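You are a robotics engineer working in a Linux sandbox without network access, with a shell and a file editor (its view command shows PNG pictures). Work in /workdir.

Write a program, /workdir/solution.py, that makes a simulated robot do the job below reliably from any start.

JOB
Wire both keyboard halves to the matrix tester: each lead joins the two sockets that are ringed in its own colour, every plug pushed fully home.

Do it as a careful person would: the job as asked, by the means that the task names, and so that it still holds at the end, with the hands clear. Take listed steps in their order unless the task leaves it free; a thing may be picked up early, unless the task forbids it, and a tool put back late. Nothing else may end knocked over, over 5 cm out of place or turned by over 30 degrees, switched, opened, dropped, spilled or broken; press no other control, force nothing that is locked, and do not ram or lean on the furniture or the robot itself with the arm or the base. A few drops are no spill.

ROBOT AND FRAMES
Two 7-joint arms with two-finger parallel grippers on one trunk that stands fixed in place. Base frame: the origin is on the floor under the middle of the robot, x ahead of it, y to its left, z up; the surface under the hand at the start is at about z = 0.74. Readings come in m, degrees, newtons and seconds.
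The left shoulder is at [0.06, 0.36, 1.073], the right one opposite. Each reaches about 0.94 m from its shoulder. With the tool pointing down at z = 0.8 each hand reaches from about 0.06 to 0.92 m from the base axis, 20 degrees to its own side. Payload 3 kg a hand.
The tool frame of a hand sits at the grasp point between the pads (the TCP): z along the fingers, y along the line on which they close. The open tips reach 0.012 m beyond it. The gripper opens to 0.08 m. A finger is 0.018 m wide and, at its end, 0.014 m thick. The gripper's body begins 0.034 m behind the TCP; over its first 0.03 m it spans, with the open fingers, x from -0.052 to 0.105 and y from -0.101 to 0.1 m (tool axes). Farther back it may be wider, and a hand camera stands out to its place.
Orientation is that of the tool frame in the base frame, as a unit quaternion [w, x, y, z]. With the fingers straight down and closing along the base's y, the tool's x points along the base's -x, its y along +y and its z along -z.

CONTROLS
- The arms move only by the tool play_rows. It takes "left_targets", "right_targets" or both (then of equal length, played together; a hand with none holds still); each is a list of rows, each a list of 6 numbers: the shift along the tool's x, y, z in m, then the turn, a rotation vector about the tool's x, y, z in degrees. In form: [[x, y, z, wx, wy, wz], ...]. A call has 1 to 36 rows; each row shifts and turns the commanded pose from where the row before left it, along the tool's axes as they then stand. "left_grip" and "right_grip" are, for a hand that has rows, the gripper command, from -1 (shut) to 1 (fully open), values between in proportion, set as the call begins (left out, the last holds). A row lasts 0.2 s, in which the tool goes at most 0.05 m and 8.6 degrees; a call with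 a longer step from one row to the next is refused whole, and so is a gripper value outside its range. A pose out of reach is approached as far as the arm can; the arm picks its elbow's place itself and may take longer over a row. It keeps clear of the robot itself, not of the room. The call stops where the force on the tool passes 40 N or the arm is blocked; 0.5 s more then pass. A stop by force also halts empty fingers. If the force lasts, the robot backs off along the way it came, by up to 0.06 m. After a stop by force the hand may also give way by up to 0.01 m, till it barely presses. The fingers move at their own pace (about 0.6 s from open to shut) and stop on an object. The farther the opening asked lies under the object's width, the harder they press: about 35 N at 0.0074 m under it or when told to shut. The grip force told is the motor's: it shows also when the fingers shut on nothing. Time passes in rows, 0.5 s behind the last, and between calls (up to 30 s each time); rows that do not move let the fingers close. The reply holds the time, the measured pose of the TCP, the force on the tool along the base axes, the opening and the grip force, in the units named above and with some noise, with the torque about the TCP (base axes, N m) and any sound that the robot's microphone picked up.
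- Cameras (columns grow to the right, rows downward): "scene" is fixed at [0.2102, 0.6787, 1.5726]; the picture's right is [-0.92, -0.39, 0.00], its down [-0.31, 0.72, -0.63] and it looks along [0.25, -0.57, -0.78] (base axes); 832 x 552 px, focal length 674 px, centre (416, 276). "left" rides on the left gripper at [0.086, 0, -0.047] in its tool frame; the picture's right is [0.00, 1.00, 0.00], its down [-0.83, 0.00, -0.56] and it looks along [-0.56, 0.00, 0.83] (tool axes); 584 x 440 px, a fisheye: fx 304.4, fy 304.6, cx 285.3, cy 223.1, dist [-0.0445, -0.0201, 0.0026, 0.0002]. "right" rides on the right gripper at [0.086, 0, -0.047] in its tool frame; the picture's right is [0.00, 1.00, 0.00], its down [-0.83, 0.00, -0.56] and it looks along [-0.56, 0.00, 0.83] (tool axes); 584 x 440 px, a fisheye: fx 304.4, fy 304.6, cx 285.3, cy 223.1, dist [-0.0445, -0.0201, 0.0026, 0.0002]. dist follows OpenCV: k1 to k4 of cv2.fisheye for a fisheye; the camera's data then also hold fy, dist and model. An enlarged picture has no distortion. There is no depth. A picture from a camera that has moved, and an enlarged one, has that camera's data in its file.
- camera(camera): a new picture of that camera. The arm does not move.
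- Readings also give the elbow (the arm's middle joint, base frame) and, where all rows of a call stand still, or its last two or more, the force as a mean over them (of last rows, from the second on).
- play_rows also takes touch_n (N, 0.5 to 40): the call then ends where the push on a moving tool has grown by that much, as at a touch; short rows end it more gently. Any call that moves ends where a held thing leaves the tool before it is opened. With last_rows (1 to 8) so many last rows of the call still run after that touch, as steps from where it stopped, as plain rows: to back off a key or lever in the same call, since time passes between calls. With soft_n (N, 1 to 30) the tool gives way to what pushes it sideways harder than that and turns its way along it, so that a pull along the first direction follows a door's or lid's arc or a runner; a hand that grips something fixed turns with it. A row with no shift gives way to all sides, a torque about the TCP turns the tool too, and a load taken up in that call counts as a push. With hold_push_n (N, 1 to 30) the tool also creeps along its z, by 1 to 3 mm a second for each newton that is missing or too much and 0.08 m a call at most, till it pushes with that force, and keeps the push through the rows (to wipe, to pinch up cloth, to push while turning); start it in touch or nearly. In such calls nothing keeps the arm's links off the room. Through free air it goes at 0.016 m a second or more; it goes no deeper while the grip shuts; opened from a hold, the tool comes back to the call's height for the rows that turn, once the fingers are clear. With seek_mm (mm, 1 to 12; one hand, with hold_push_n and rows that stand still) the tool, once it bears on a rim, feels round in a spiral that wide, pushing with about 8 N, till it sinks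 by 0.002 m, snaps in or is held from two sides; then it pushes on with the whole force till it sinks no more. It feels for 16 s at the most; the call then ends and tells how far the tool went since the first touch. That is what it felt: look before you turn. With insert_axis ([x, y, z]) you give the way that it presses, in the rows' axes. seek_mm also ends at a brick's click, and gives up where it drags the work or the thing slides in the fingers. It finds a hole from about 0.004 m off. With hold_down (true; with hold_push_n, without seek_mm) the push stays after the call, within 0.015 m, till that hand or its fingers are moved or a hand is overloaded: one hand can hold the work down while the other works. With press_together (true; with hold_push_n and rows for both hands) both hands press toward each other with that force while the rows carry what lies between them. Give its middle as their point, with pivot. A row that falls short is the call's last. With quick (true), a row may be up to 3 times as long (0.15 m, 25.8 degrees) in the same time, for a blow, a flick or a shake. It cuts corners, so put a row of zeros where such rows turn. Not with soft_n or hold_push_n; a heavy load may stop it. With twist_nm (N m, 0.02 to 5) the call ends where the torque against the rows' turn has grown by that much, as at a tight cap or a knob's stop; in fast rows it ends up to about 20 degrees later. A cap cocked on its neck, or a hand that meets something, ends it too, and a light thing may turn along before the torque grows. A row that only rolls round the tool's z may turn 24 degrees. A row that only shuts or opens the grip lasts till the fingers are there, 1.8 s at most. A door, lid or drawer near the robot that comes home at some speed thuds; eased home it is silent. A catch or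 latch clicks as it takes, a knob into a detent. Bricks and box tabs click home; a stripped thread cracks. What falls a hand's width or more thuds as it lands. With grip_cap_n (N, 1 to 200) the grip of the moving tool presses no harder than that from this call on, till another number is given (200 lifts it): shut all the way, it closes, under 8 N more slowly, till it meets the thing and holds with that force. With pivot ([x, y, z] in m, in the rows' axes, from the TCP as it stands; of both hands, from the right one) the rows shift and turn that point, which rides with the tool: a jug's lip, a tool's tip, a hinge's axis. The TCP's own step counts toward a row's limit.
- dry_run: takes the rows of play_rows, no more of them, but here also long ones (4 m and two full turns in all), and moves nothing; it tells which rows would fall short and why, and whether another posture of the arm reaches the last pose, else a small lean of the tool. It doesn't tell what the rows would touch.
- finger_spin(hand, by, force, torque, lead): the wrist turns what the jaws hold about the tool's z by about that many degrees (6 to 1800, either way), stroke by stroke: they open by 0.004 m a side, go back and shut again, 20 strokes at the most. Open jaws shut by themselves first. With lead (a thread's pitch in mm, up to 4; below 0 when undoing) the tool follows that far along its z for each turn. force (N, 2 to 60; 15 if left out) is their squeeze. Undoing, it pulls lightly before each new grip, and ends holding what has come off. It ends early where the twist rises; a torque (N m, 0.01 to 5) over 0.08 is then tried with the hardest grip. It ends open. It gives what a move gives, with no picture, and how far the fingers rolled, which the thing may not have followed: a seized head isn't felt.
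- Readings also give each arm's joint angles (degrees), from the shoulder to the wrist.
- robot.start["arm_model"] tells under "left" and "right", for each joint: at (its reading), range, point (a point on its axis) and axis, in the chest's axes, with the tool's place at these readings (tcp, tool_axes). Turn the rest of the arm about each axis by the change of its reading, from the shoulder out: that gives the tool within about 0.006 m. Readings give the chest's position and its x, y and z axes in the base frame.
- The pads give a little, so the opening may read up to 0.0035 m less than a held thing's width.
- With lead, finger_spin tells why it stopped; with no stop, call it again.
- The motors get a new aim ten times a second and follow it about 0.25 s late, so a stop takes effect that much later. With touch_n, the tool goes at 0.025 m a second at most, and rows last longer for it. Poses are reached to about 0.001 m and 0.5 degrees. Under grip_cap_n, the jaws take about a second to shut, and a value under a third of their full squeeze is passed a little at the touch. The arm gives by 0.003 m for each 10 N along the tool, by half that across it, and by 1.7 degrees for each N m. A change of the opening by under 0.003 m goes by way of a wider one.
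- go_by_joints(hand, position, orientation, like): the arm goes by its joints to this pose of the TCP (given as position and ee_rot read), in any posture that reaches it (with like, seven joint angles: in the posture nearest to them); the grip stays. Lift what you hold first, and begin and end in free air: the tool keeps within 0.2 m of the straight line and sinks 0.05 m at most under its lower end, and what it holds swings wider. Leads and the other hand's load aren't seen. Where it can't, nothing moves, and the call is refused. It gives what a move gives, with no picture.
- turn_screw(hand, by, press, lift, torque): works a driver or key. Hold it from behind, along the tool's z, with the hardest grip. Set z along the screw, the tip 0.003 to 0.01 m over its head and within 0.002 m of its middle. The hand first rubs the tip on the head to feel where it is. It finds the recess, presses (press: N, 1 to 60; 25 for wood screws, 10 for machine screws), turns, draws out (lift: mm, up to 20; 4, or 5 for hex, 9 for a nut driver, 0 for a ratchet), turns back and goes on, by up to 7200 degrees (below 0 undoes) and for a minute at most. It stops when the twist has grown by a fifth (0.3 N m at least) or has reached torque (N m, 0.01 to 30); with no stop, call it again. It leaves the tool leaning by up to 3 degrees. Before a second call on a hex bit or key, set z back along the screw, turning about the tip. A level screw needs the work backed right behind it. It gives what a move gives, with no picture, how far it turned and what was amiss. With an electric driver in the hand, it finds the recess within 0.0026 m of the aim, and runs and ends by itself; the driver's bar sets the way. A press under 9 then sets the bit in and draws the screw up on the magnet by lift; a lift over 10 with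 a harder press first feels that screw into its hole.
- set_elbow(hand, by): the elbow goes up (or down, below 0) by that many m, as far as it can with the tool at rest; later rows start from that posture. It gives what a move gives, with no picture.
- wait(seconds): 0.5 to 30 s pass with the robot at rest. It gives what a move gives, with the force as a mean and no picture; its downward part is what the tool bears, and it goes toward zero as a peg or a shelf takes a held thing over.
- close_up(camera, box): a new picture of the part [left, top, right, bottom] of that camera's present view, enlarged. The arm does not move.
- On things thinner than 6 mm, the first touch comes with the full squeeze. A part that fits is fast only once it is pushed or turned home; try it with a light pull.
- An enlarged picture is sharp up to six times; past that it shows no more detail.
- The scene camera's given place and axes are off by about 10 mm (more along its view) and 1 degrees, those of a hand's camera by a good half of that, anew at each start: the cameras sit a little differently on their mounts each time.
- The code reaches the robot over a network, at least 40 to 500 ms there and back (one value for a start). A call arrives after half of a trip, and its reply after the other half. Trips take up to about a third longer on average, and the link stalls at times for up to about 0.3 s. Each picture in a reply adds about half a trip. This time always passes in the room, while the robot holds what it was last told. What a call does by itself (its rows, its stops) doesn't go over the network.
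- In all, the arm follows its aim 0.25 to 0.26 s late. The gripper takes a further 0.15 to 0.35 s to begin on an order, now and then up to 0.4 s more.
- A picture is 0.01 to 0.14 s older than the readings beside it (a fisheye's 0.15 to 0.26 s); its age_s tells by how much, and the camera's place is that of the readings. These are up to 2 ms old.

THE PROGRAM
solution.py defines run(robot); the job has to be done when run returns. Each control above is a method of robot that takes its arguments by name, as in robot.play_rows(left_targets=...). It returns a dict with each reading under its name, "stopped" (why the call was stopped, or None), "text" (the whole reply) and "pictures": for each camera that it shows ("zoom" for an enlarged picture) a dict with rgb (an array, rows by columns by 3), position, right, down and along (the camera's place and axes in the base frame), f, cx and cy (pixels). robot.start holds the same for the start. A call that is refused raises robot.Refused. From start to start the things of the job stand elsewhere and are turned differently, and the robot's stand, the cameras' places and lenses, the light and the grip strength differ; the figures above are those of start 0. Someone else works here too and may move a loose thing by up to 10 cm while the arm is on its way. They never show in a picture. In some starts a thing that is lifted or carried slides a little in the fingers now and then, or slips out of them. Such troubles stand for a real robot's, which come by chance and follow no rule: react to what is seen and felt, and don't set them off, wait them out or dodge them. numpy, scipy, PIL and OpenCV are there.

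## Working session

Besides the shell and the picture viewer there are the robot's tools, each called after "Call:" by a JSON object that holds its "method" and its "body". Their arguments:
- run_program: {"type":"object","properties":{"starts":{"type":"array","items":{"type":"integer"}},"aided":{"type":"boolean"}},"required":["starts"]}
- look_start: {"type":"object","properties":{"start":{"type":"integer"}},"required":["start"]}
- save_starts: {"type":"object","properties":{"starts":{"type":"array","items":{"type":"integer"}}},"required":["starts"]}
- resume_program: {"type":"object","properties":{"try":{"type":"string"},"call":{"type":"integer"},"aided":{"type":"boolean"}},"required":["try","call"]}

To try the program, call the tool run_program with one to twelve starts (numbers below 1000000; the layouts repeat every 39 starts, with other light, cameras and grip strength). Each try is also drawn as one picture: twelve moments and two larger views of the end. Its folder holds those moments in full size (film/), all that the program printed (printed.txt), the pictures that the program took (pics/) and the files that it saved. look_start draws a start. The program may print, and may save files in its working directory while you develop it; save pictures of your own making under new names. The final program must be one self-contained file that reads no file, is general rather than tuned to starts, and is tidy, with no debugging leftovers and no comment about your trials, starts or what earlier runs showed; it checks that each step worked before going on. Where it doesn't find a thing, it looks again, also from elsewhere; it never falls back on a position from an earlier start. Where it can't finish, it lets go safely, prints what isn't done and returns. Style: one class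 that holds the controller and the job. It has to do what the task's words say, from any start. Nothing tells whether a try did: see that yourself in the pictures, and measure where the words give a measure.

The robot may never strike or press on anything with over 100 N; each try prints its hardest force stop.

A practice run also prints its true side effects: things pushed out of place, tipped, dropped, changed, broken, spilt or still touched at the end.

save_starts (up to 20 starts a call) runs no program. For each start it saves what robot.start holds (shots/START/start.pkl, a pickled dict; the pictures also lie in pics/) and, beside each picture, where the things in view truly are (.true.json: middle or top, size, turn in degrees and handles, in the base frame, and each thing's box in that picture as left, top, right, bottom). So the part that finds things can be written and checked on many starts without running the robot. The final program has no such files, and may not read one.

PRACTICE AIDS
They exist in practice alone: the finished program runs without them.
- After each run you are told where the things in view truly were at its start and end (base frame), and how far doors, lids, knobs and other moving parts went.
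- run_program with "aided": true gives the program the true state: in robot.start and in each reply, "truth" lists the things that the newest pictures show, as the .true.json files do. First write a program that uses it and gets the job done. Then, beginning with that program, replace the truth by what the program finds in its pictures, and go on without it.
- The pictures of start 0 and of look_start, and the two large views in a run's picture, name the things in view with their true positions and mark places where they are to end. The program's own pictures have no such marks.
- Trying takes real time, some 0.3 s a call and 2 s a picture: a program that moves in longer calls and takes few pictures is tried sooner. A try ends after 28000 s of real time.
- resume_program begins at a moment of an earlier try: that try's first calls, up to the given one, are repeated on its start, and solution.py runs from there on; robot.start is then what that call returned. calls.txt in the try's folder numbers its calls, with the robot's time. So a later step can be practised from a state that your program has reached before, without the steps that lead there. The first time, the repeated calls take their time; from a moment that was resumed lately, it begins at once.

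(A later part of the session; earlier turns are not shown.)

View /workdir/view/a.png

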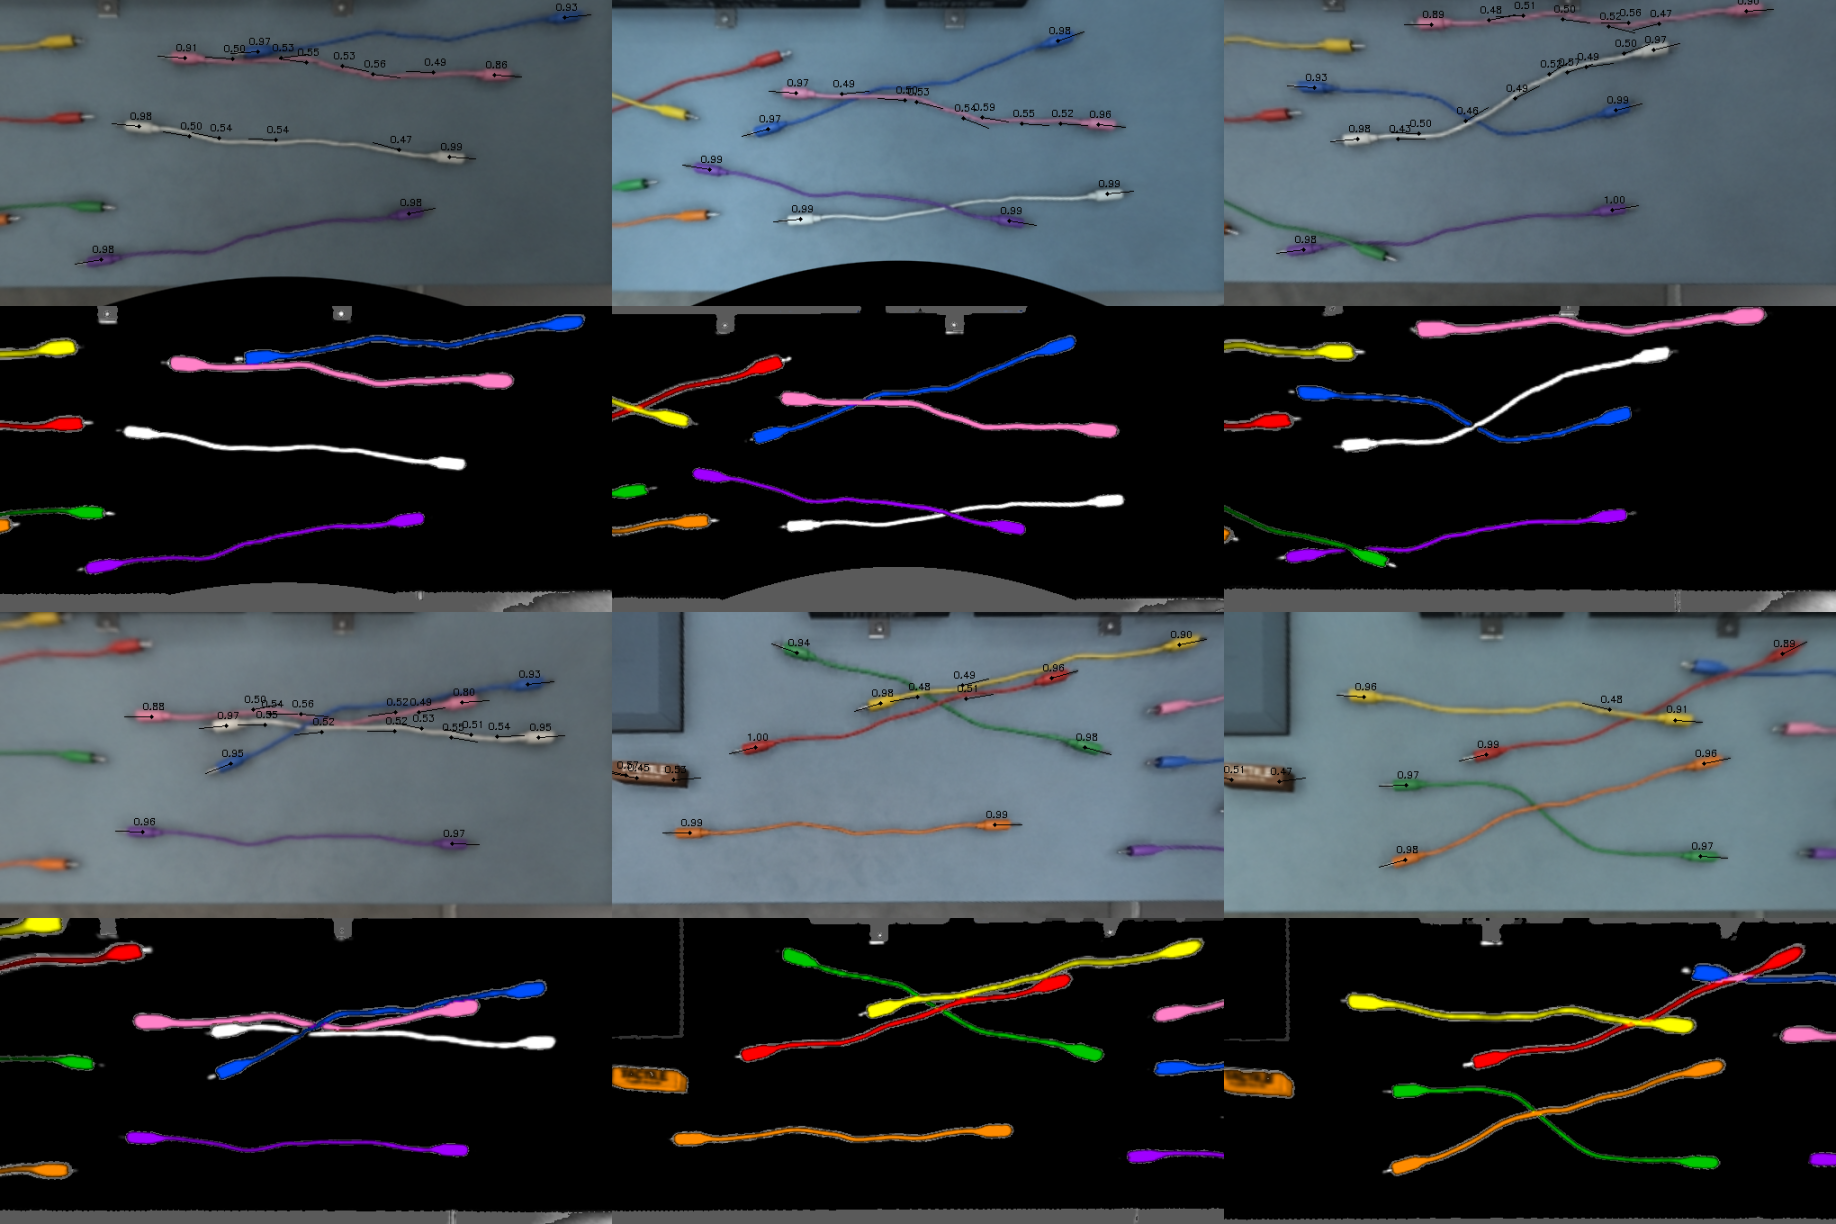

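```bash
cd /workdir && ls && cat src/a_head.py && cat src/b_vision.py
```

```text
body.py
devlib.py
left_cal0.npy
lib.py
mont.py
patchcols.npy
pics
right_cal0.npy
runs
shots
solution.py
src
start0
t1.py
t2.py
t3.py
t4.py
t5.py
t6.py
t7.py
view
"""Wire both keyboard halves to the matrix tester.

The hand cameras find the row of sockets and calibrate themselves on it.  Each lead is then
lifted clear by one plug, laid down with its other plug on a free spot, and plugged in one end
after the other.  Lengths are in metres and angles in degrees.  A pose is a position of the TCP
with the tool's (yaw, pitch, roll).  Bench coordinates are (u, d, h): to the left along the row
of sockets from its middle, out from the boxes' front, and up from the table.
"""
import itertools
from types import SimpleNamespace as Record

import cv2
import numpy as np
from scipy import ndimage
from scipy.optimize import least_squares, linear_sum_assignment
from scipy.spatial.transform import Rotation

# The robot.
SIDE = {"left": 1, "right": -1}
SHOULDER = np.array([0.06, 0.36, 1.073])
WRIST_BACK, WRIST_ASIDE, LONGEST_ARM = 0.207, 0.088, 0.712
CAMERA_IN_TOOL = np.array([0.086, 0.0, -0.047])
FINGER_TIP, FINGER_WIDTH, FINGER_THICKNESS = 0.012, 0.018, 0.014
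UP = np.array([0.0, 0.0, 1.0])

# The tester and the two fixtures.
TABLE_Z = 0.74
SOCKET_U = np.array([315, 279, 243, 207, 129, 93, 57, 21,
                     -21, -57, -93, -129, -207, -243, -279, -315]) / 1000
SOCKET_H, RING_RADIUS = 0.038, 0.012
BOX_H, BOX_U, LABEL_D = 0.058, 0.342, -0.0105
KEYS_H, KEYS_U, KEYS_D = 0.077, 0.185, -0.03

# The leads.  A plug's nose is the front of its barrel, where the pin begins.
PIN, BARREL, BARREL_RADIUS, CABLE_RADIUS = 0.014, 0.026, 0.006, 0.0018
COLOURS = ("red", "orange", "yellow", "green", "blue", "purple", "pink", "white")
WHITE = COLOURS.index("white")
# Their (R, G, B) as multiples of the table's colour, up to brightness.
TINTS = np.array([[3.0, 1, 0.9], [2.05, 1, 0.41], [1.34, 1, 0.27], [0.52, 1, 0.57],
                  [0.66, 1, 1.62], [1.68, 1, 1.82], [1.82, 1, 1.13], [1.15, 1, 0.895]])


# ---------------------------------------------------------------------------- geometry

def unit(vectors):
    return vectors / np.maximum(np.linalg.norm(vectors, axis=-1, keepdims=True), 1e-12)


def heading(yaw, climb=0.0):
    """The unit vector(s) of a compass direction and a climb."""
    yaw, climb = np.broadcast_arrays(np.radians(yaw), np.radians(climb))
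    return np.stack([np.cos(yaw) * np.cos(climb), np.sin(yaw) * np.cos(climb), np.sin(climb)], -1)


def bearing(vector):
    return np.degrees(np.arctan2(vector[1], vector[0]))


def wrap(angle):
    return (angle + 180) % 360 - 180


def tool_axes(angles):
    """At zero the fingers point down with the camera toward the robot; pitch leans them ahead."""
    yaw, pitch, roll = angles
    return Rotation.from_euler("ZXY", [yaw, roll, 180 - pitch], degrees=True).as_matrix()


def grid(*ranges):
    """All combinations of the given values, one to a row."""
    return np.stack(np.meshgrid(*ranges, indexing="ij"), -1).reshape(-1, len(ranges))


def spread(half, step):
    return step * np.arange(-round(half / step), round(half / step) + 1)


def to_base(bench, u, d, h=0.0):
    u, d, h = (np.asarray(value, float)[..., None] for value in (u, d, h))
    return bench.origin + u * heading(bench.yaw + 90) - d * heading(bench.yaw) + h * UP


def to_bench(bench, points):
    offset = points - bench.origin
    return offset @ heading(bench.yaw + 90), -offset @ heading(bench.yaw), offset @ UP


# ---------------------------------------------------------------------------- cameras

def make_view(picture, mount):
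    """A picture with its camera; mount corrects the camera's given place (shift, then turn)."""
    axes = Rotation.from_matrix(np.transpose([picture[k] for k in ("right", "down", "along")]))
    return Record(rgb=np.asarray(picture["rgb"], np.float32),
                  position=np.asarray(picture["position"]) + axes.apply(mount[:3]),
                  axes=(axes * Rotation.from_rotvec(mount[3:])).as_matrix(),
                  focal=np.array([picture["f"], picture.get("fy", picture["f"])]),
                  centre=np.array([picture["cx"], picture["cy"]]),
                  dist=picture["dist"] if picture.get("model") == "fisheye" else None)


def project(view, points):
    local = (points - view.position) @ view.axes
    if view.dist is None:
        scale = 1 / np.maximum(local[..., 2], 1e-6)
    else:
        off_axis = np.maximum(np.hypot(local[..., 0], local[..., 1]), 1e-9)
        angle = np.arctan2(off_axis, local[..., 2])
        scale = angle * np.polyval([*view.dist[::-1], 1], angle ** 2) / off_axis
    return local[..., :2] * scale[..., None] * view.focal + view.centre


def sample(view, image, points):
    """What an image of this view holds where it shows the points; zero outside of it."""
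    pixels = project(view, points).astype(np.float32).reshape(-1, 2)
    padded = np.pad(pixels, ((0, -len(pixels) % 1024), (0, 0))).reshape(-1, 1024, 2)
    values = cv2.remap(image, padded, None, cv2.INTER_LINEAR).reshape(-1, *image.shape[2:])
    return values[:len(pixels)].reshape(points.shape[:-1] + image.shape[2:])


# ---------------------------------------------------------------------------- colours

def chroma(rgb, table):
    """How a colour departs from the table's, whatever its brightness."""
    ratio = (rgb + 4) / (table + 4)
    return ratio / ratio.mean(-1, keepdims=True) - 1


TINT_CHROMA = (TINTS / TINTS.mean(-1, keepdims=True) - 1).astype(np.float32)


def lead_amounts(rgb, table, shade):
    """For each lead's colour, how fully each pixel shows it; shade is the table's light there."""
    tint = chroma(rgb, table).astype(np.float32)
    strength = np.linalg.norm(tint, axis=-1)
    agreement = unit(tint) @ unit(TINT_CHROMA).T
    amounts = np.clip(tint @ TINT_CHROMA.T / (TINT_CHROMA ** 2).sum(1) * 2.2 - 0.45, 0, 1)
    nearest = agreement[..., :WHITE].argmax(-1)
    for colour in range(WHITE):
        amounts[..., colour] *= (nearest == colour) & (strength > 0.13)
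    light = (rgb / table).min(-1) / shade
    coloured = cv2.dilate(amounts[..., :WHITE].max(-1), np.ones((3, 3)))
    amounts[..., WHITE] *= (np.clip((light - 0.8) / 0.3, 0, 1) * (strength < 0.25)
                            * (agreement[..., WHITE] > 0.75) * (coloured < 0.5))
    amounts[rgb.max(-1) < 14] = 0
    return np.ascontiguousarray(np.moveaxis(amounts, -1, 0))


def table_shade(rgb, table):
    """How brightly the table is lit around each pixel."""
    light = cv2.resize((rgb / table).mean(-1).astype(np.float32), None, fx=1 / 8, fy=1 / 8,
                       interpolation=cv2.INTER_AREA)
    tint = cv2.resize(np.linalg.norm(chroma(cv2.blur(rgb, (3, 3)), table), axis=-1),
                      light.shape[::-1], interpolation=cv2.INTER_AREA)
    bare = (tint < 0.07).astype(np.float32)
    usual = np.median(light[bare > 0]) if bare.any() else np.median(light)
    bare *= light > 0.45 * usual
    blurred = [cv2.GaussianBlur(a, (0, 0), 3) for a in (light * bare, bare)]
    return cv2.resize((blurred[0] + 0.02 * usual) / (blurred[1] + 0.02), rgb.shape[1::-1])


def read_colours(view, table):
    """Adds to a view the leads' colours and what else is not bare table."""
    rgb = cv2.GaussianBlur(view.rgb, (0, 0), 0.6 if view.dist is not None else 1.2)
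    shade = table_shade(rgb, table)
    view.leads = lead_amounts(rgb, table, shade)
    light = (rgb / table).mean(-1) / shade
    tint = np.linalg.norm(chroma(cv2.blur(rgb, (3, 3)), table), axis=-1)
    view.bare = ((tint < 0.09) & (light > 0.5) & (light < 1.25)).astype(np.float32)
    return view


# ---------------------------------------------------------------------------- sockets

def find_bench(view):
    """The row of coloured labels on the dark boxes gives the sockets' rough place, or None."""
    xs, ys = np.arange(1.0, 0.35, -0.002), np.arange(0.7, -0.7, -0.002)
    points = grid(xs, ys, [TABLE_Z + BOX_H]).reshape(len(xs), len(ys), 3)
    light = np.log(sample(view, view.rgb, points).max(-1) + 8)
    label = cv2.erode(cv2.blur(light, (3, 1)), np.ones((3, 7)))
    beside, behind = cv2.blur(light, (3, 5)), cv2.blur(light, (11, 1))
    around = np.maximum.reduce([np.roll(beside, 9, 1), np.roll(beside, -9, 1),
                                np.roll(behind, 7, 0)])
    contrast = cv2.dilate(np.clip(label - around, 0, 0.7), np.ones((3, 3)))
    contrast = cv2.GaussianBlur(contrast, (0, 0), 1)
    best, bench = 4.0, None
    for yaw in spread(25, 0.5):
        shifts = np.round(SOCKET_U[:, None] * heading(yaw + 90)[:2] / 0.002).astype(int)
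        total = sum(np.roll(contrast, shift, (0, 1)) for shift in shifts)
        if total.max() > best:
            best = total.max()
            origin = points.reshape(-1, 3)[total.argmax()] + LABEL_D * heading(yaw) - BOX_H * UP
            bench = Record(origin=origin, yaw=yaw)
    return bench


def fit_ring(view, centre, yaw, search):
    """The true centre and the colour of the ring that is expected at centre, or None."""
    across = heading(yaw + 90)
    turns = np.linspace(0, 2 * np.pi, 48, endpoint=False)
    spokes = np.cos(turns)[:, None] * across + np.sin(turns)[:, None] * UP
    light = np.log(view.rgb.max(-1) + 5)
    places = centre + grid(*[spread(search, 0.001)] * 2) @ np.array([across, UP])
    inside, outside = (sample(view, light, places[:, None] + radius * spokes).mean(-1)
                       for radius in (RING_RADIUS - 0.002, RING_RADIUS + 0.002))
    centre = places[np.argmax(inside - outside)]
    radii = RING_RADIUS + spread(0.004, 0.0001)
    model = np.c_[np.cos(turns), np.sin(turns), np.ones(len(turns))]
    for _ in range(2):
        values = sample(view, view.rgb, centre + spokes[:, None] * radii[:, None])
        colour, face = np.median(values[:, :10], (0, 1)), np.median(values[:, -10:], (0, 1))
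        step = colour - face
        if step.max() < 8:
            return None
        edge = radii[0] + 0.0001 * (np.clip((values - face) @ step / (step @ step), 0, 1).sum(1)
                                    - 0.5)
        good = np.ones(len(turns), bool)
        for _ in range(3):
            fit = np.linalg.lstsq(model[good], edge[good], rcond=None)[0]
            miss = np.abs(edge - model @ fit)
            good = miss < max(3.5 * np.median(miss), 1e-4)
        centre = centre + fit[0] * across + fit[1] * UP
    if np.sqrt(np.mean(miss ** 2)) > 0.0005 or abs(fit[2] - RING_RADIUS) > 0.0015:
        return None
    return Record(centre=centre, colour=colour)


def calibrate(pictures, bench):
    """Fits the bench and both cameras' mounts to the rings in the (hand, picture) pairs."""
    def unpack(x):
        return Record(origin=x[:3], yaw=np.degrees(x[3])), {"left": x[4:10], "right": x[10:]}

    def misses(x):
        bench, mounts = unpack(x)
        views = [make_view({**picture, "rgb": ()}, mounts[hand]) for hand, picture in pictures]
        sockets = to_base(bench, SOCKET_U, 0, SOCKET_H)
        return np.concatenate([project(views[s.view], sockets[s.socket]) - s.pixel
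                               for s in sightings] + [20 * x[4:]])

    x = np.r_[bench.origin, np.radians(bench.yaw), np.zeros(12)]
    for search in (0.016, 0.005, 0.002):
        bench, mounts = unpack(x)
        sightings = []
        for number, (hand, picture) in enumerate(pictures):
            view = make_view(picture, mounts[hand])
            for socket in np.flatnonzero(SOCKET_U * SIDE[hand] > 0):
                centre = to_base(bench, SOCKET_U[socket], 0, SOCKET_H)
                ring = fit_ring(view, centre, bench.yaw, search)
                if ring:
                    sightings.append(Record(view=number, hand=hand, socket=socket,
                                            pixel=project(view, ring.centre), colour=ring.colour))
        result = least_squares(misses, x, loss="soft_l1", f_scale=0.3, x_scale=1e-3)
        x = result.x
    close = np.hypot(*result.fun[:-12].reshape(-1, 2).T) < 1
    return *unpack(x), list(itertools.compress(sightings, close))


# ---------------------------------------------------------------------------- plugs

def plug_outline(view, noses, axes, margin):
    """Points along the silhouettes of plugs, moved outward by margin (inward, below zero)."""
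    sight = unit(view.position - noses + axes * BARREL / 2)
    side = unit(np.cross(axes, sight))
    top = np.cross(side, axes) * np.where((sight * axes).sum(-1, keepdims=True) < 0, 1, -1)
    stations = [(back, BARREL_RADIUS, 0) for back in np.linspace(0.003, 0.023, 5)]
    stations += [(-margin, BARREL_RADIUS, turn) for turn in (25, 45, 65)]
    stations += [(BARREL + margin, BARREL_RADIUS, turn) for turn in (-15, -35)]
    stations += [(0.032, 0.0033, 0), (0.035, 0.0029, 0), (0.04, CABLE_RADIUS, 0),
                 (0.045, CABLE_RADIUS, 0)]
    back, radius, turn = np.array(stations + [(b, r, 180 - t) for b, r, t in stations]).T[..., None]
    rim = np.cos(np.radians(turn)) * side[:, None] + np.sin(np.radians(turn)) * top[:, None]
    return noses[:, None] - back * axes[:, None] + np.maximum(radius + margin, 0) * rim


def plug_match(view, colour, noses, axes, margin):
    """Near 1 where a plug of that colour fills the outline and ends at it."""
    inside, outside = (sample(view, view.leads[colour], plug_outline(view, noses, axes, m))
                       for m in (-margin, margin))
    return (inside - outside).mean(-1)


def fit_plug(views, colour, middle, yaw, search, turn):
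    """Fits a lying plug near the given middle of its barrel.  From one view its height is taken
    as given; from more it is measured, along the first view's line of sight."""
    sight = views[0].position - middle
    steps = np.array([[1, 0, 0], [0, 1, 0], sight / sight[2]])
    free = len(views) > 1
    climb = 0.0
    levels = [(search, 0.002, turn, 10, 0.002, np.arange(-0.002, 0.03, 0.003), [0]),
              (0.002, 0.001, 8, 4, 0.0015, spread(0.003, 0.0015), spread(20, 10)),
              (0.0008, 0.0004, 3, 1.5, 0.001, spread(0.0012, 0.0006), spread(6, 3))]
    for half, step, half_turn, turn_step, margin, rises, climbs in levels:
        tries = grid(spread(half, step), spread(half, step), rises if free else [0],
                     spread(half_turn, turn_step), climbs if free else [0])
        middles = middle + tries[:, :3] @ steps
        axes = heading(yaw + tries[:, 3], climb + tries[:, 4])
        scores = np.mean([plug_match(view, colour, middles + axes * BARREL / 2, axes, margin)
                          for view in views], 0)
        best = scores.argmax()
        middle, yaw, climb = middles[best], wrap(yaw + tries[best, 3]), climb + tries[best, 4]
    match = np.mean([plug_match(view, colour, (middle + axes[best] * BARREL / 2)[None],
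                                axes[[best]], 0.002) for view in views])
    return Record(colour=colour, middle=middle, yaw=yaw, climb=climb, match=match)


def make_chart(view, bench, u, d):
    """The table from above at a pixel a millimetre, between the limits u and d."""
    us, ds = np.arange(*u, 0.001), np.arange(*d, 0.001)
    points = to_base(bench, us[None], ds[:, None], 0.004)
    leads = np.array([sample(view, amount, points) for amount in view.leads])
    taken = (sample(view, view.bare, points) < 0.5).astype(np.uint8)
    disc = cv2.getStructuringElement(cv2.MORPH_ELLIPSE, (9, 9))
    return Record(view=view, bench=bench, us=us, ds=ds, points=points, leads=leads, taken=taken,
                  bulky=cv2.morphologyEx(taken, cv2.MORPH_OPEN, disc))


def chart_at(chart, layer, points):
    """A layer's values under the points; beyond the chart's edge, those at the edge."""
    u, d, _ = to_bench(chart.bench, points)
    index = [(d - chart.ds[0]) * 1000, (u - chart.us[0]) * 1000]
    return ndimage.map_coordinates(layer, index, order=0, mode="nearest")


def find_plugs(chart, colour):
    """The plugs of one colour that lie on the charted part of the table, best first."""
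    blobs = cv2.GaussianBlur(chart.leads[colour], (0, 0), 4.5)
    peaks = np.argwhere((blobs == cv2.dilate(blobs, np.ones((15, 15)))) & (blobs > 0.42))
    plugs = []
    for row, column in sorted(peaks, key=lambda peak: -blobs[tuple(peak)])[:14]:
        middle = to_base(chart.bench, chart.us[column], chart.ds[row], BARREL_RADIUS)
        plugs.append(fit_plug([chart.view], colour, middle, 0, 0.008, 180))
    kept = []
    for plug in sorted(plugs, key=lambda plug: -plug.match):
        if plug.match > 0.4 and all(np.linalg.norm(plug.middle - other.middle) > 0.012
                                    for other in kept):
            kept.append(plug)
    return kept
```

```bash
cd /workdir && cat lib.py devlib.py body.py t7.py t6.py
```

```text
import numpy as np, cv2, json, pickle, time
from scipy.spatial.transform import Rotation as Rot
def quatR(q): return Rot.from_quat([q[1],q[2],q[3],q[0]]).as_matrix()
DOWN=np.diag([-1.,1,-1])
def toolR(yaw=0,pitch=0,roll=0):
    # yaw about base z; pitch>0: fingers lean forward
    return Rot.from_euler('z',yaw,degrees=True).as_matrix()@Rot.from_euler('y',-pitch,degrees=True).as_matrix()@Rot.from_euler('x',roll,degrees=True).as_matrix()@DOWN
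class Cam:
    def __init__(s,d):
        s.p=np.array(d['position'],float); s.R=np.array([d['right'],d['down'],d['along']],float).T
        u,_,vt=np.linalg.svd(s.R); s.R=u@vt
        s.fx=d['f']; s.fy=d.get('fy',d['f']); s.cx=d['cx']; s.cy=d['cy']
        s.k=np.array(d['dist']) if d.get('model')=='fisheye' else None
        s.rgb=d.get('rgb')
    def proj(s,P):
        q=(np.asarray(P,float)-s.p)@s.R
        if s.k is None: return np.stack([s.fx*q[...,0]/q[...,2]+s.cx,s.fy*q[...,1]/q[...,2]+s.cy],-1)
        r=np.hypot(q[...,0],q[...,1]); t=np.arctan2(r,q[...,2]); t2=t*t
        td=t*(1+t2*(s.k[0]+t2*(s.k[1]+t2*(s.k[2]+t2*s.k[3]))))/np.maximum(r,1e-12)
        return np.stack([s.fx*q[...,0]*td+s.cx,s.fy*q[...,1]*td+s.cy],-1)
    def ray(s,uv):
        uv=np.asarray(uv,float); x=(uv[...,0]-s.cx)/s.fx; y=(uv[...,1]-s.cy)/s.fy
        if s.k is None: d=np.stack([x,y,np.ones_like(x)],-1)
        else:
            td=np.hypot(x,y); t=td.copy()
            for _ in range(12):
                t2=t*t; t=td/(1+t2*(s.k[0]+t2*(s.k[1]+t2*(s.k[2]+t2*s.k[3]))))
            k=np.sin(t)/np.maximum(td,1e-12); d=np.stack([x*k,y*k,np.cos(t)],-1)
        d=d@s.R.T
        return d/np.linalg.norm(d,axis=-1,keepdims=True)
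    def onz(s,uv,z):
        d=s.ray(uv); return s.p+d*((z-s.p[2])/d[...,2])[...,None]
def loadcam(png):
    d=json.load(open(png[:-4]+'.json')); d['rgb']=cv2.imread(png)[...,::-1].copy(); return Cam(d)
import copy
def corrected(c,x):
    c=copy.copy(c); c.p=c.p+c.R@x[:3]; c.R=c.R@Rot.from_rotvec(x[3:]).as_matrix(); return c
def plane(c,o,a,b,w,h,res):
    U,V=np.meshgrid(np.arange(w)*res,np.arange(h)*res)
    uv=c.proj(np.array(o)+U[...,None]*np.array(a)+V[...,None]*np.array(b)).astype(np.float32)
    return cv2.remap(c.rgb,uv[...,0],uv[...,1],cv2.INTER_CUBIC)
def tri(obs):
    A=np.zeros((3,3));b=np.zeros(3)
    for c,uv in obs:
        d=c.ray(uv); M=np.eye(3)-np.outer(d,d); A+=M; b+=M@c.p
    X=np.linalg.solve(A,b); return X.round(4),[np.round(c.proj(X)-uv,1) for c,uv in obs]
class Dev:
    def __init__(s,robot):
        s.r=robot; s.last=dict(robot.start); s.log=[]; s.n=0
        s.cmd={h:s.pose(h) for h in ('left','right')}
    def note(s,rep,tag=''):
        s.n+=1
        s.last.update({k:v for k,v in rep.items() if k!='pictures'}); return rep
    def pose(s,h): return np.array(s.last[h+'_position'],float),quatR(s.last[h+'_ee_rot'])
    def rows(s,p0,R0,p,R,step=0.04,turn=8.0,nmin=1):
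        rv=Rot.from_matrix(R0.T@R).as_rotvec()
        n=max(nmin,int(np.ceil(max(np.linalg.norm(p-p0)/step,np.degrees(np.linalg.norm(rv))/turn))))
        out=[]
        for i in range(n):
            Ri=R0@Rot.from_rotvec(rv*i/n).as_matrix()
            out.append([float(v) for v in np.r_[Ri.T@(p-p0)/n,np.degrees(rv)/n]])
        return out
    def show(s,h,rep,t=None):
        p,R=s.pose(h)
        print('#%d t=%.1f'%(s.n,rep['time_s']),h,rep[h+'_position'],'err mm',np.round((p-s.cmd[h][0])*1e3,1),'deg',np.round(np.degrees(Rot.from_matrix(R@s.cmd[h][1].T).as_rotvec()),1),'F',rep[h+'_force'],'T',rep[h+'_wrist_torque'],'w',rep[h+'_width'],rep[h+'_grip_force'],'stop',rep['stopped'],'' if t is None else '%.1fs'%(time.time()-t))
        for l in rep['text'].split('\n'):
            if not l.startswith(('time_s','left_','right_','chest','left joints','right joints')): print('    >>',l)
    def play(s,h,rows,grip=None,**kw):
        a={h+'_targets':rows}
        if grip is not None: a[h+'_grip']=grip
        t=time.time()
        rep=s.note(s.r.play_rows(**a,**kw))
        p,R=s.cmd[h]
        for r in rows:
            p=p+R@np.array(r[:3]); R=R@Rot.from_rotvec(np.radians(r[3:])).as_matrix()
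        s.cmd[h]=(p,R)
        s.show(h,rep,t)
        if rep['stopped'] or np.linalg.norm(p-s.pose(h)[0])>0.01 or 'hold_push_n' in kw: s.cmd[h]=s.pose(h); print('    resync')
        return rep
    def wait(s,h,sec=0.5):
        rep=s.note(s.r.wait(seconds=sec)); s.show(h,rep); return rep
    def move(s,h,p,R=None,grip=None,step=0.04,nmin=1,still=0,**kw):
        rows=s.rows(*s.cmd[h],np.array(p,float),s.cmd[h][1] if R is None else R,step,nmin=nmin)+[[0.]*6]*still
        for i in range(0,len(rows),36): rep=s.play(h,rows[i:i+36],grip,**kw)
        return rep
    def pic(s,c,box=None):
        t=time.time()
        rep=s.note(s.r.camera(camera=c) if box is None else s.r.close_up(camera=c,box=box))
        print('#%d pic'%s.n,c,box,'%.1fs'%(time.time()-t),[k for k in rep if k not in('pictures','text','truth','stopped')])
        return rep
    def truth(s,name):
        print('    truth',[(t['centre'],t.get('yaw'),t.get('tilt')) for t in s.last.get('truth',[]) if t['name']==name])
def run(robot):
    d=Dev(robot); h='left'
    d.show=lambda h,rep,t=None: print('#%d t=%.1f'%(d.n,rep['time_s']),rep[h+'_position'],rep[h+'_force'],rep[h+'_width'],rep['stopped'],rep.get('heard'),'%.1f'%(time.time()-t) if t else '')
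    d.cmd[h]=(np.array([0.617,0.361,0.826]),toolR(95))
    def pic(c=h):
        d.note(robot.camera(camera=c)); d.truth('yellow plug')
    d.move(h,[0.58,0.36,1.0],toolR(60),step=0.025); pic()
    d.move(h,[0.57,0.35,1.12],toolR(0),step=0.025); pic()
    d.wait(h,1); pic(); d.wait(h,0.5); pic(); pic('scene')
    L=np.array([0.50,0.36]); S=np.array([0.6732,0.0068,0.786]); E=S[:2]-[0.05,0]
    e=(E-L)/np.linalg.norm(E-L); yaw=np.degrees(np.arctan2(e[1],e[0]))
    d.move(h,[*(L+0.08*e),1.12],toolR(yaw),step=0.025,still=3); pic(); pic('scene')
    for r,z in ((0.12,1.04),(0.2,0.98),(0.27,0.91),(0.33,0.85)):
        d.move(h,[*(L+r*e),z],toolR(yaw),step=0.02); pic('scene')
    d.move(h,[*E,0.83],toolR(0),step=0.02); pic('scene')
    d.move(h,[*E,0.786],toolR(0),step=0.02,still=1); 
    p=S-[0.03,0,0]; d.move(h,p,still=1); d.move(h,d.cmd[h][0]+p-d.pose(h)[0],still=1)
    d.note(robot.close_up(camera=h,box=[215,290,355,430]))
    d.move(h,d.cmd[h][0]+[0.025,0,0],step=0.003,still=2)
    d.move(h,d.cmd[h][0]-[0.005,0,0],step=0.003,still=1)
    d.play(h,[[0]*6],grip=-0.5)
    d.move(h,d.cmd[h][0]+[-0.005,0,0.05])
    d.move(h,[0.55,0.2,0.95],toolR(0,-25),still=2); pic(); pic('scene')
import pickle,json,time,sys
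exec(open('src/a_head.py').read()+open('src/b_vision.py').read())
from t6 import RIG
from mont import mont
PAL=np.array([[255,0,0],[255,140,0],[255,255,0],[0,200,0],[0,80,255],[160,0,255],[255,130,200],[255,255,255]])
def draw(chart,plugs,k=1):
    rgb=sample(chart.view,chart.view.rgb,chart.points).clip(0,255)
    seg=np.einsum('chw,ck->hwk',chart.leads,PAL).clip(0,255)+(chart.taken*(chart.leads.max(0)<0.2))[...,None]*(50+40*chart.bulky[...,None])
    out=[]
    for im in (rgb,seg):
        im=np.ascontiguousarray(im.clip(0,255).astype(np.uint8)[:,::-1])
        if im is not rgb and len(out)==0:
          for p in plugs:
            def px(P):
                u,d,_=to_bench(chart.bench,P); return int((chart.us[-1]-u)*1000),int((d-chart.ds[0])*1000)
            cv2.line(im,px(p.middle),px(p.middle+heading(p.yaw)*0.03),(0,0,0),1); cv2.circle(im,px(p.middle),2,(0,0,0),-1)
            cv2.putText(im,'%.2f'%p.match,px(p.middle+[0.008,0.01,0]),0,0.35,(0,0,0),1)
        out.append(im[...,::-1])
    return np.vstack(out)
if __name__=='__main__':
  ims=[]
  for st in range(20):
    d=pickle.load(open(f'shots/{st}/start.pkl','rb')); fx,cy=RIG[st]
    th=[t for t in json.load(open(f'shots/{st}/pics/000_scene.true.json'))['things'] if 'plug' in t['name']]
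    for h in ('left','right'):
        t=time.time()
        v=make_view(d['pictures'][h],np.zeros(6)); b=find_bench(v)
        s=f'{st} {h[0]} '+('none' if b is None else '%4.0f %4.0f %4.1f'%((b.origin[0]-fx)*1e3,(b.origin[1]-cy)*1e3,b.yaw))
        b=Record(origin=np.array([fx,cy,0.74]),yaw=0)
        P=to_base(b,SIDE[h]*np.linspace(0.02,0.4,40)[None],np.linspace(0.03,0.2,30)[:,None]); c=sample(v,v.rgb,P).reshape(-1,3); T=np.median(c[c.max(1)>20],0)
        read_colours(v,T)
        ch=make_chart(v,b,sorted((-0.12*SIDE[h],0.56*SIDE[h])),(0.0,0.34))
        plugs=[p for k in (range(4) if h=='left' else range(4,8)) for p in find_plugs(ch,k)]
        s+=' '+' '.join('%s%.2f'%(COLOURS[p.colour][:2],p.match) for p in plugs)
        print(s,'%.1fs'%(time.time()-t))
        ims.append(draw(ch,plugs))
  pickle.dump(ims,open('view/ims.pkl','wb'))
  mont([ims[i] for i in (3,5,13,23,28,32)],'view/a.png',3,0.9)
from lib import *
RIG={0:(.673,-.05),1:(.773,-.05),2:(.673,.05),3:(.573,.05),4:(.623,-.05),5:(.623,.05),6:(.673,0),7:(.723,0),8:(.773,-.05),9:(.723,0),10:(.573,-.05),11:(.773,-.05),12:(.673,-.05),13:(.773,-.05),14:(.773,-.05),15:(.523,0),16:(.773,-.05),17:(.723,0),18:(.723,0),19:(.723,0)}
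if __name__=='__main__':
  canvas=np.full((900,1800,3),40,np.uint8)
  for st in range(20):
    d=pickle.load(open(f'shots/{st}/start.pkl','rb')); fx,cy=RIG[st]
    Ts=[]
    for h,y0 in (('left',cy+0.42),('right',cy-0.02)):
        c=Cam(d['pictures'][h])
        im=plane(c,(fx-0.025,y0,0.744),(0,-1,0),(-1,0,0),400,270,0.001).astype(np.float32)
        ok=cv2.erode((im.max(-1)>12).astype(np.uint8),np.ones((9,9)))>0
        T=np.median(im[ok],0); Ts.append(T)
        L=np.log((cv2.GaussianBlur(im,(0,0),0.8).clip(0)[ok]+4)/(T+4))
        col=im[ok].clip(0,255).astype(np.uint8)
        a=L[:,0]-L[:,1]; b=L[:,2]-L[:,1]; v=L[:,2]
        X=(350+a*220).astype(int).clip(0,899); Y=(300-b*250).astype(int).clip(0,899); canvas[Y,X]=col
        X=(1250+a*220).astype(int).clip(900,1799); Y=(300-v*300).astype(int).clip(0,899); canvas[Y,X]=col
    print(st,np.round(Ts).astype(int).tolist(),end='; ')
  for k in np.arange(-1,2.1,0.5):
    for x0 in (350,1250): cv2.line(canvas,(int(x0+k*220),0),(int(x0+k*220),899),(90,90,90),1)
  for k in np.arange(-2,1.1,0.5):
    cv2.line(canvas,(0,int(300-k*250)),(899,int(300-k*250)),(90,90,90),1); cv2.line(canvas,(900,int(300-k*300)),(1799,int(300-k*300)),(90,90,90),1)
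  cv2.imwrite('view/a.png',cv2.resize(canvas[...,::-1],None,fx=0.8,fy=0.8,interpolation=cv2.INTER_AREA))
```

```bash
cd /workdir && python3 t7.py | head -50 && cat mont.py && ls runs/* | head -80
```

```text
0 l    5    2  0.5 re0.96 re0.96 ye0.95 ye0.91 gr0.94 gr0.94 1.9s
0 r   -7   -4 -0.5 bl0.99 bl0.97 pu0.95 pi0.94 pi0.93 pi0.57 pi0.55 pi0.54 wh0.99 wh0.97 1.6s
1 l   -4  -10  0.0 re1.00 re0.98 or0.98 or0.96 or0.50 or0.49 ye0.98 ye0.91 ye0.50 ye0.50 gr1.00 gr0.97 1.8s
1 r    6    2  0.0 bl0.97 bl0.93 pu0.98 pu0.98 pi0.91 pi0.86 pi0.56 pi0.55 pi0.53 pi0.53 pi0.50 pi0.49 wh0.99 wh0.98 wh0.54 wh0.54 wh0.50 wh0.47 2.1s
2 l    2   -6  0.0 re0.98 re0.87 or0.96 or0.89 ye0.95 ye0.93 gr0.96 gr0.95 1.4s
2 r   -7   -6 -0.5 bl0.98 bl0.97 pu0.99 pu0.99 pi0.97 pi0.96 pi0.59 pi0.55 pi0.54 pi0.53 pi0.52 pi0.50 pi0.49 wh0.99 wh0.99 1.8s
3 l    2   -8  0.0 re0.98 re0.97 ye0.94 ye0.92 1.1s
3 r    3  -10  0.5 bl0.98 bl0.98 pu1.00 pu0.96 pi0.98 pi0.93 pi0.56 pi0.56 pi0.54 pi0.52 pi0.51 pi0.51 wh0.99 wh0.97 2.1s
4 l   -6   -0  0.0 re0.47 or0.46 or0.44 ye0.48 ye0.45 ye0.45 ye0.40 1.5s
4 r  -10    2  0.0 bl0.98 bl0.92 pu0.91 pi0.95 pi0.91 pi0.56 pi0.55 pi0.54 pi0.54 pi0.54 pi0.53 pi0.51 wh0.98 wh0.98 wh0.45 1.6s
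5 l   -6  -12  0.0 re0.98 re0.98 ye0.95 ye0.94 gr0.48 1.0s
5 r    2    4  0.0 bl1.00 bl1.00 pu1.00 pu0.99 pi0.97 pi0.96 wh0.94 wh0.44 1.2s
6 l   -1    2  0.5 re0.98 re0.97 or0.95 ye0.97 ye0.92 gr0.99 gr0.88 1.3s
6 r   12   -0  0.0 bl0.99 bl0.93 pu1.00 pu0.98 pi0.90 pi0.89 pi0.56 pi0.52 pi0.51 pi0.50 pi0.48 pi0.47 wh0.98 wh0.97 wh0.57 wh0.52 wh0.50 wh0.50 wh0.49 wh0.49 wh0.46 wh0.43 1.9s
7 l    6   -6  0.0 re0.97 re0.97 or0.97 or0.96 or0.48 or0.43 ye0.96 ye0.94 gr0.96 gr0.95 1.2s
7 r   -7   -6  0.5 bl0.99 bl0.97 pu1.00 pu0.99 pi0.97 pi0.95 pi0.56 pi0.53 pi0.53 pi0.51 pi0.50 pi0.50 pi0.48 wh0.97 wh0.96 wh0.54 wh0.54 wh0.54 wh0.52 wh0.51 wh0.49 wh0.46 2.0s
8 l   12  -14  0.0 re0.99 re0.98 or1.00 or0.94 or0.47 or0.44 ye0.98 ye0.96 gr0.97 gr0.97 1.7s
8 r   -5    2 -0.5 bl0.95 bl0.95 pu0.99 pu0.96 pi0.98 pi0.90 pi0.50 wh0.99 wh0.95 1.6s
9 l    3    8  0.5 re1.00 re0.97 or0.99 or0.95 or0.46 or0.45 ye0.98 ye0.93 gr0.98 gr0.96 1.5s
9 r   -5   -4  0.5 bl0.96 bl0.96 pu0.99 pu0.99 pi0.95 pi0.88 pi0.56 pi0.56 pi0.54 pi0.53 pi0.51 pi0.50 pi0.50 wh0.99 wh0.98 1.6s
10 l    3    8 -0.5 ye0.98 ye0.98 1.0s
10 r    7  -22 -0.5 bl0.97 pi0.98 pi0.97 pi0.48 wh0.99 wh0.87 wh0.49 1.4s
11 l   -3    6 -0.5 re0.94 re0.93 or0.99 or0.99 or0.46 or0.43 ye0.94 ye0.70 gr0.98 gr0.95 1.6s
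11 r    2    2  0.0 bl0.95 bl0.93 pu0.97 pu0.96 pi0.88 pi0.80 pi0.56 pi0.54 pi0.52 pi0.50 pi0.49 wh0.97 wh0.95 wh0.55 wh0.55 wh0.54 wh0.53 wh0.52 wh0.52 wh0.51 2.1s
12 l   -4   -8  0.0 re0.99 re0.98 or0.99 or0.98 or0.46 or0.45 ye0.99 ye0.98 gr1.00 gr0.99 1.6s
12 r    0   -2  0.0 bl1.00 bl0.98 pu0.95 pi0.97 pi0.58 pi0.57 pi0.57 pi0.52 pi0.52 pi0.52 pi0.51 pi0.43 wh1.00 wh0.99 1.7s
13 l   -7   10  0.5 re1.00 re0.98 or0.95 or0.74 or0.47 or0.44 ye0.98 ye0.96 gr0.97 gr0.94 1.4s
13 r    0    4  0.0 bl0.97 bl0.94 pu1.00 pu0.99 pi0.95 pi0.88 pi0.58 pi0.57 pi0.53 pi0.52 pi0.52 pi0.47 wh0.98 wh0.97 wh0.52 wh0.52 wh0.47 wh0.47 wh0.46 2.0s
14 l   -1    6  0.5 re1.00 re0.96 re0.51 or0.99 or0.99 or0.57 or0.53 or0.45 ye0.98 ye0.90 ye0.49 ye0.48 gr0.98 gr0.94 1.8s
14 r    4   -2  0.0 bl1.00 bl0.99 pu0.99 pu0.99 pi0.97 pi0.93 pi0.57 pi0.56 pi0.54 pi0.53 pi0.52 pi0.52 pi0.51 wh0.99 wh0.98 1.9s
15 l    0   -2  0.0 re1.00 re0.99 or0.44 ye0.99 ye0.98 1.2s
15 r  -12    4  0.0 bl0.88 bl0.50 bl0.49 pu0.51 pu0.47 pi0.48 pi0.47 wh0.52 wh0.49 wh0.46 1.5s
16 l   -4   -4  0.0 re0.99 re0.89 or0.98 or0.96 or0.51 or0.47 ye0.96 ye0.91 ye0.48 gr0.97 gr0.97 1.7s
16 r    4   -0  0.0 bl0.99 bl0.85 pu0.99 pu0.97 pi0.90 pi0.90 pi0.57 pi0.55 pi0.55 pi0.54 pi0.52 pi0.50 pi0.50 pi0.49 pi0.49 wh1.00 wh0.98 2.2s
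17 l    3    4  0.5 re0.97 re0.93 or0.98 or0.96 or0.57 or0.53 ye0.97 ye0.93 gr0.97 gr0.96 1.7s
17 r   -6   -0  0.0 bl0.99 bl0.98 pu1.00 pu0.97 pi0.97 pi0.95 pi0.58 pi0.55 pi0.55 pi0.53 pi0.50 wh0.99 wh0.97 1.7s
18 l  -19   -0  0.5 re1.00 re0.99 or0.99 or0.97 or0.52 or0.45 ye0.97 ye0.95 ye0.51 ye0.46 ye0.45 ye0.43 gr1.00 gr0.99 1.9s
18 r   -2   -6  0.0 bl0.99 bl0.95 pi0.96 pi0.96 pi0.57 pi0.55 pi0.55 pi0.54 pi0.54 pi0.51 wh1.00 1.7s
19 l    2   -6  0.0 re0.98 re0.96 or0.99 or0.98 or0.54 or0.52 ye0.92 ye0.92 gr0.98 gr0.93 1.7s
19 r    1   -8  0.5 bl0.99 bl0.98 pu1.00 pu0.95 pi0.97 pi0.95 pi0.56 pi0.53 pi0.51 wh1.00 wh0.95 1.8s
import sys, cv2, numpy as np
def mont(files, out, cols=2, scale=1.0):
    ims=[cv2.imread(f) if isinstance(f,str) else f for f in files]
    h=max(i.shape[0] for i in ims); w=max(i.shape[1] for i in ims)
    rows=(len(ims)+cols-1)//cols
    M=np.zeros((rows*h,cols*w,3),np.uint8)
    for k,i in enumerate(ims):
        M[k//cols*h:k//cols*h+i.shape[0],k%cols*w:k%cols*w+i.shape[1]]=i
    if scale!=1: M=cv2.resize(M,None,fx=scale,fy=scale,interpolation=cv2.INTER_AREA if scale<1 else cv2.INTER_CUBIC)
    cv2.imwrite(out,M)
if __name__=='__main__':
    mont(sys.argv[4:],sys.argv[1],int(sys.argv[2]),float(sys.argv[3]))
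runs/002_start1:
pics

runs/003_start0:
calls.txt
film
film.png
pics
printed.txt
solution.py

runs/004_start0:
calls.txt
film
film.png
pics
printed.txt
solution.py

runs/005_start0:
calls.txt
film
film.png
pics
printed.txt
solution.py

runs/006_start0:
calls.txt
film
film.png
pics
printed.txt
solution.py
```

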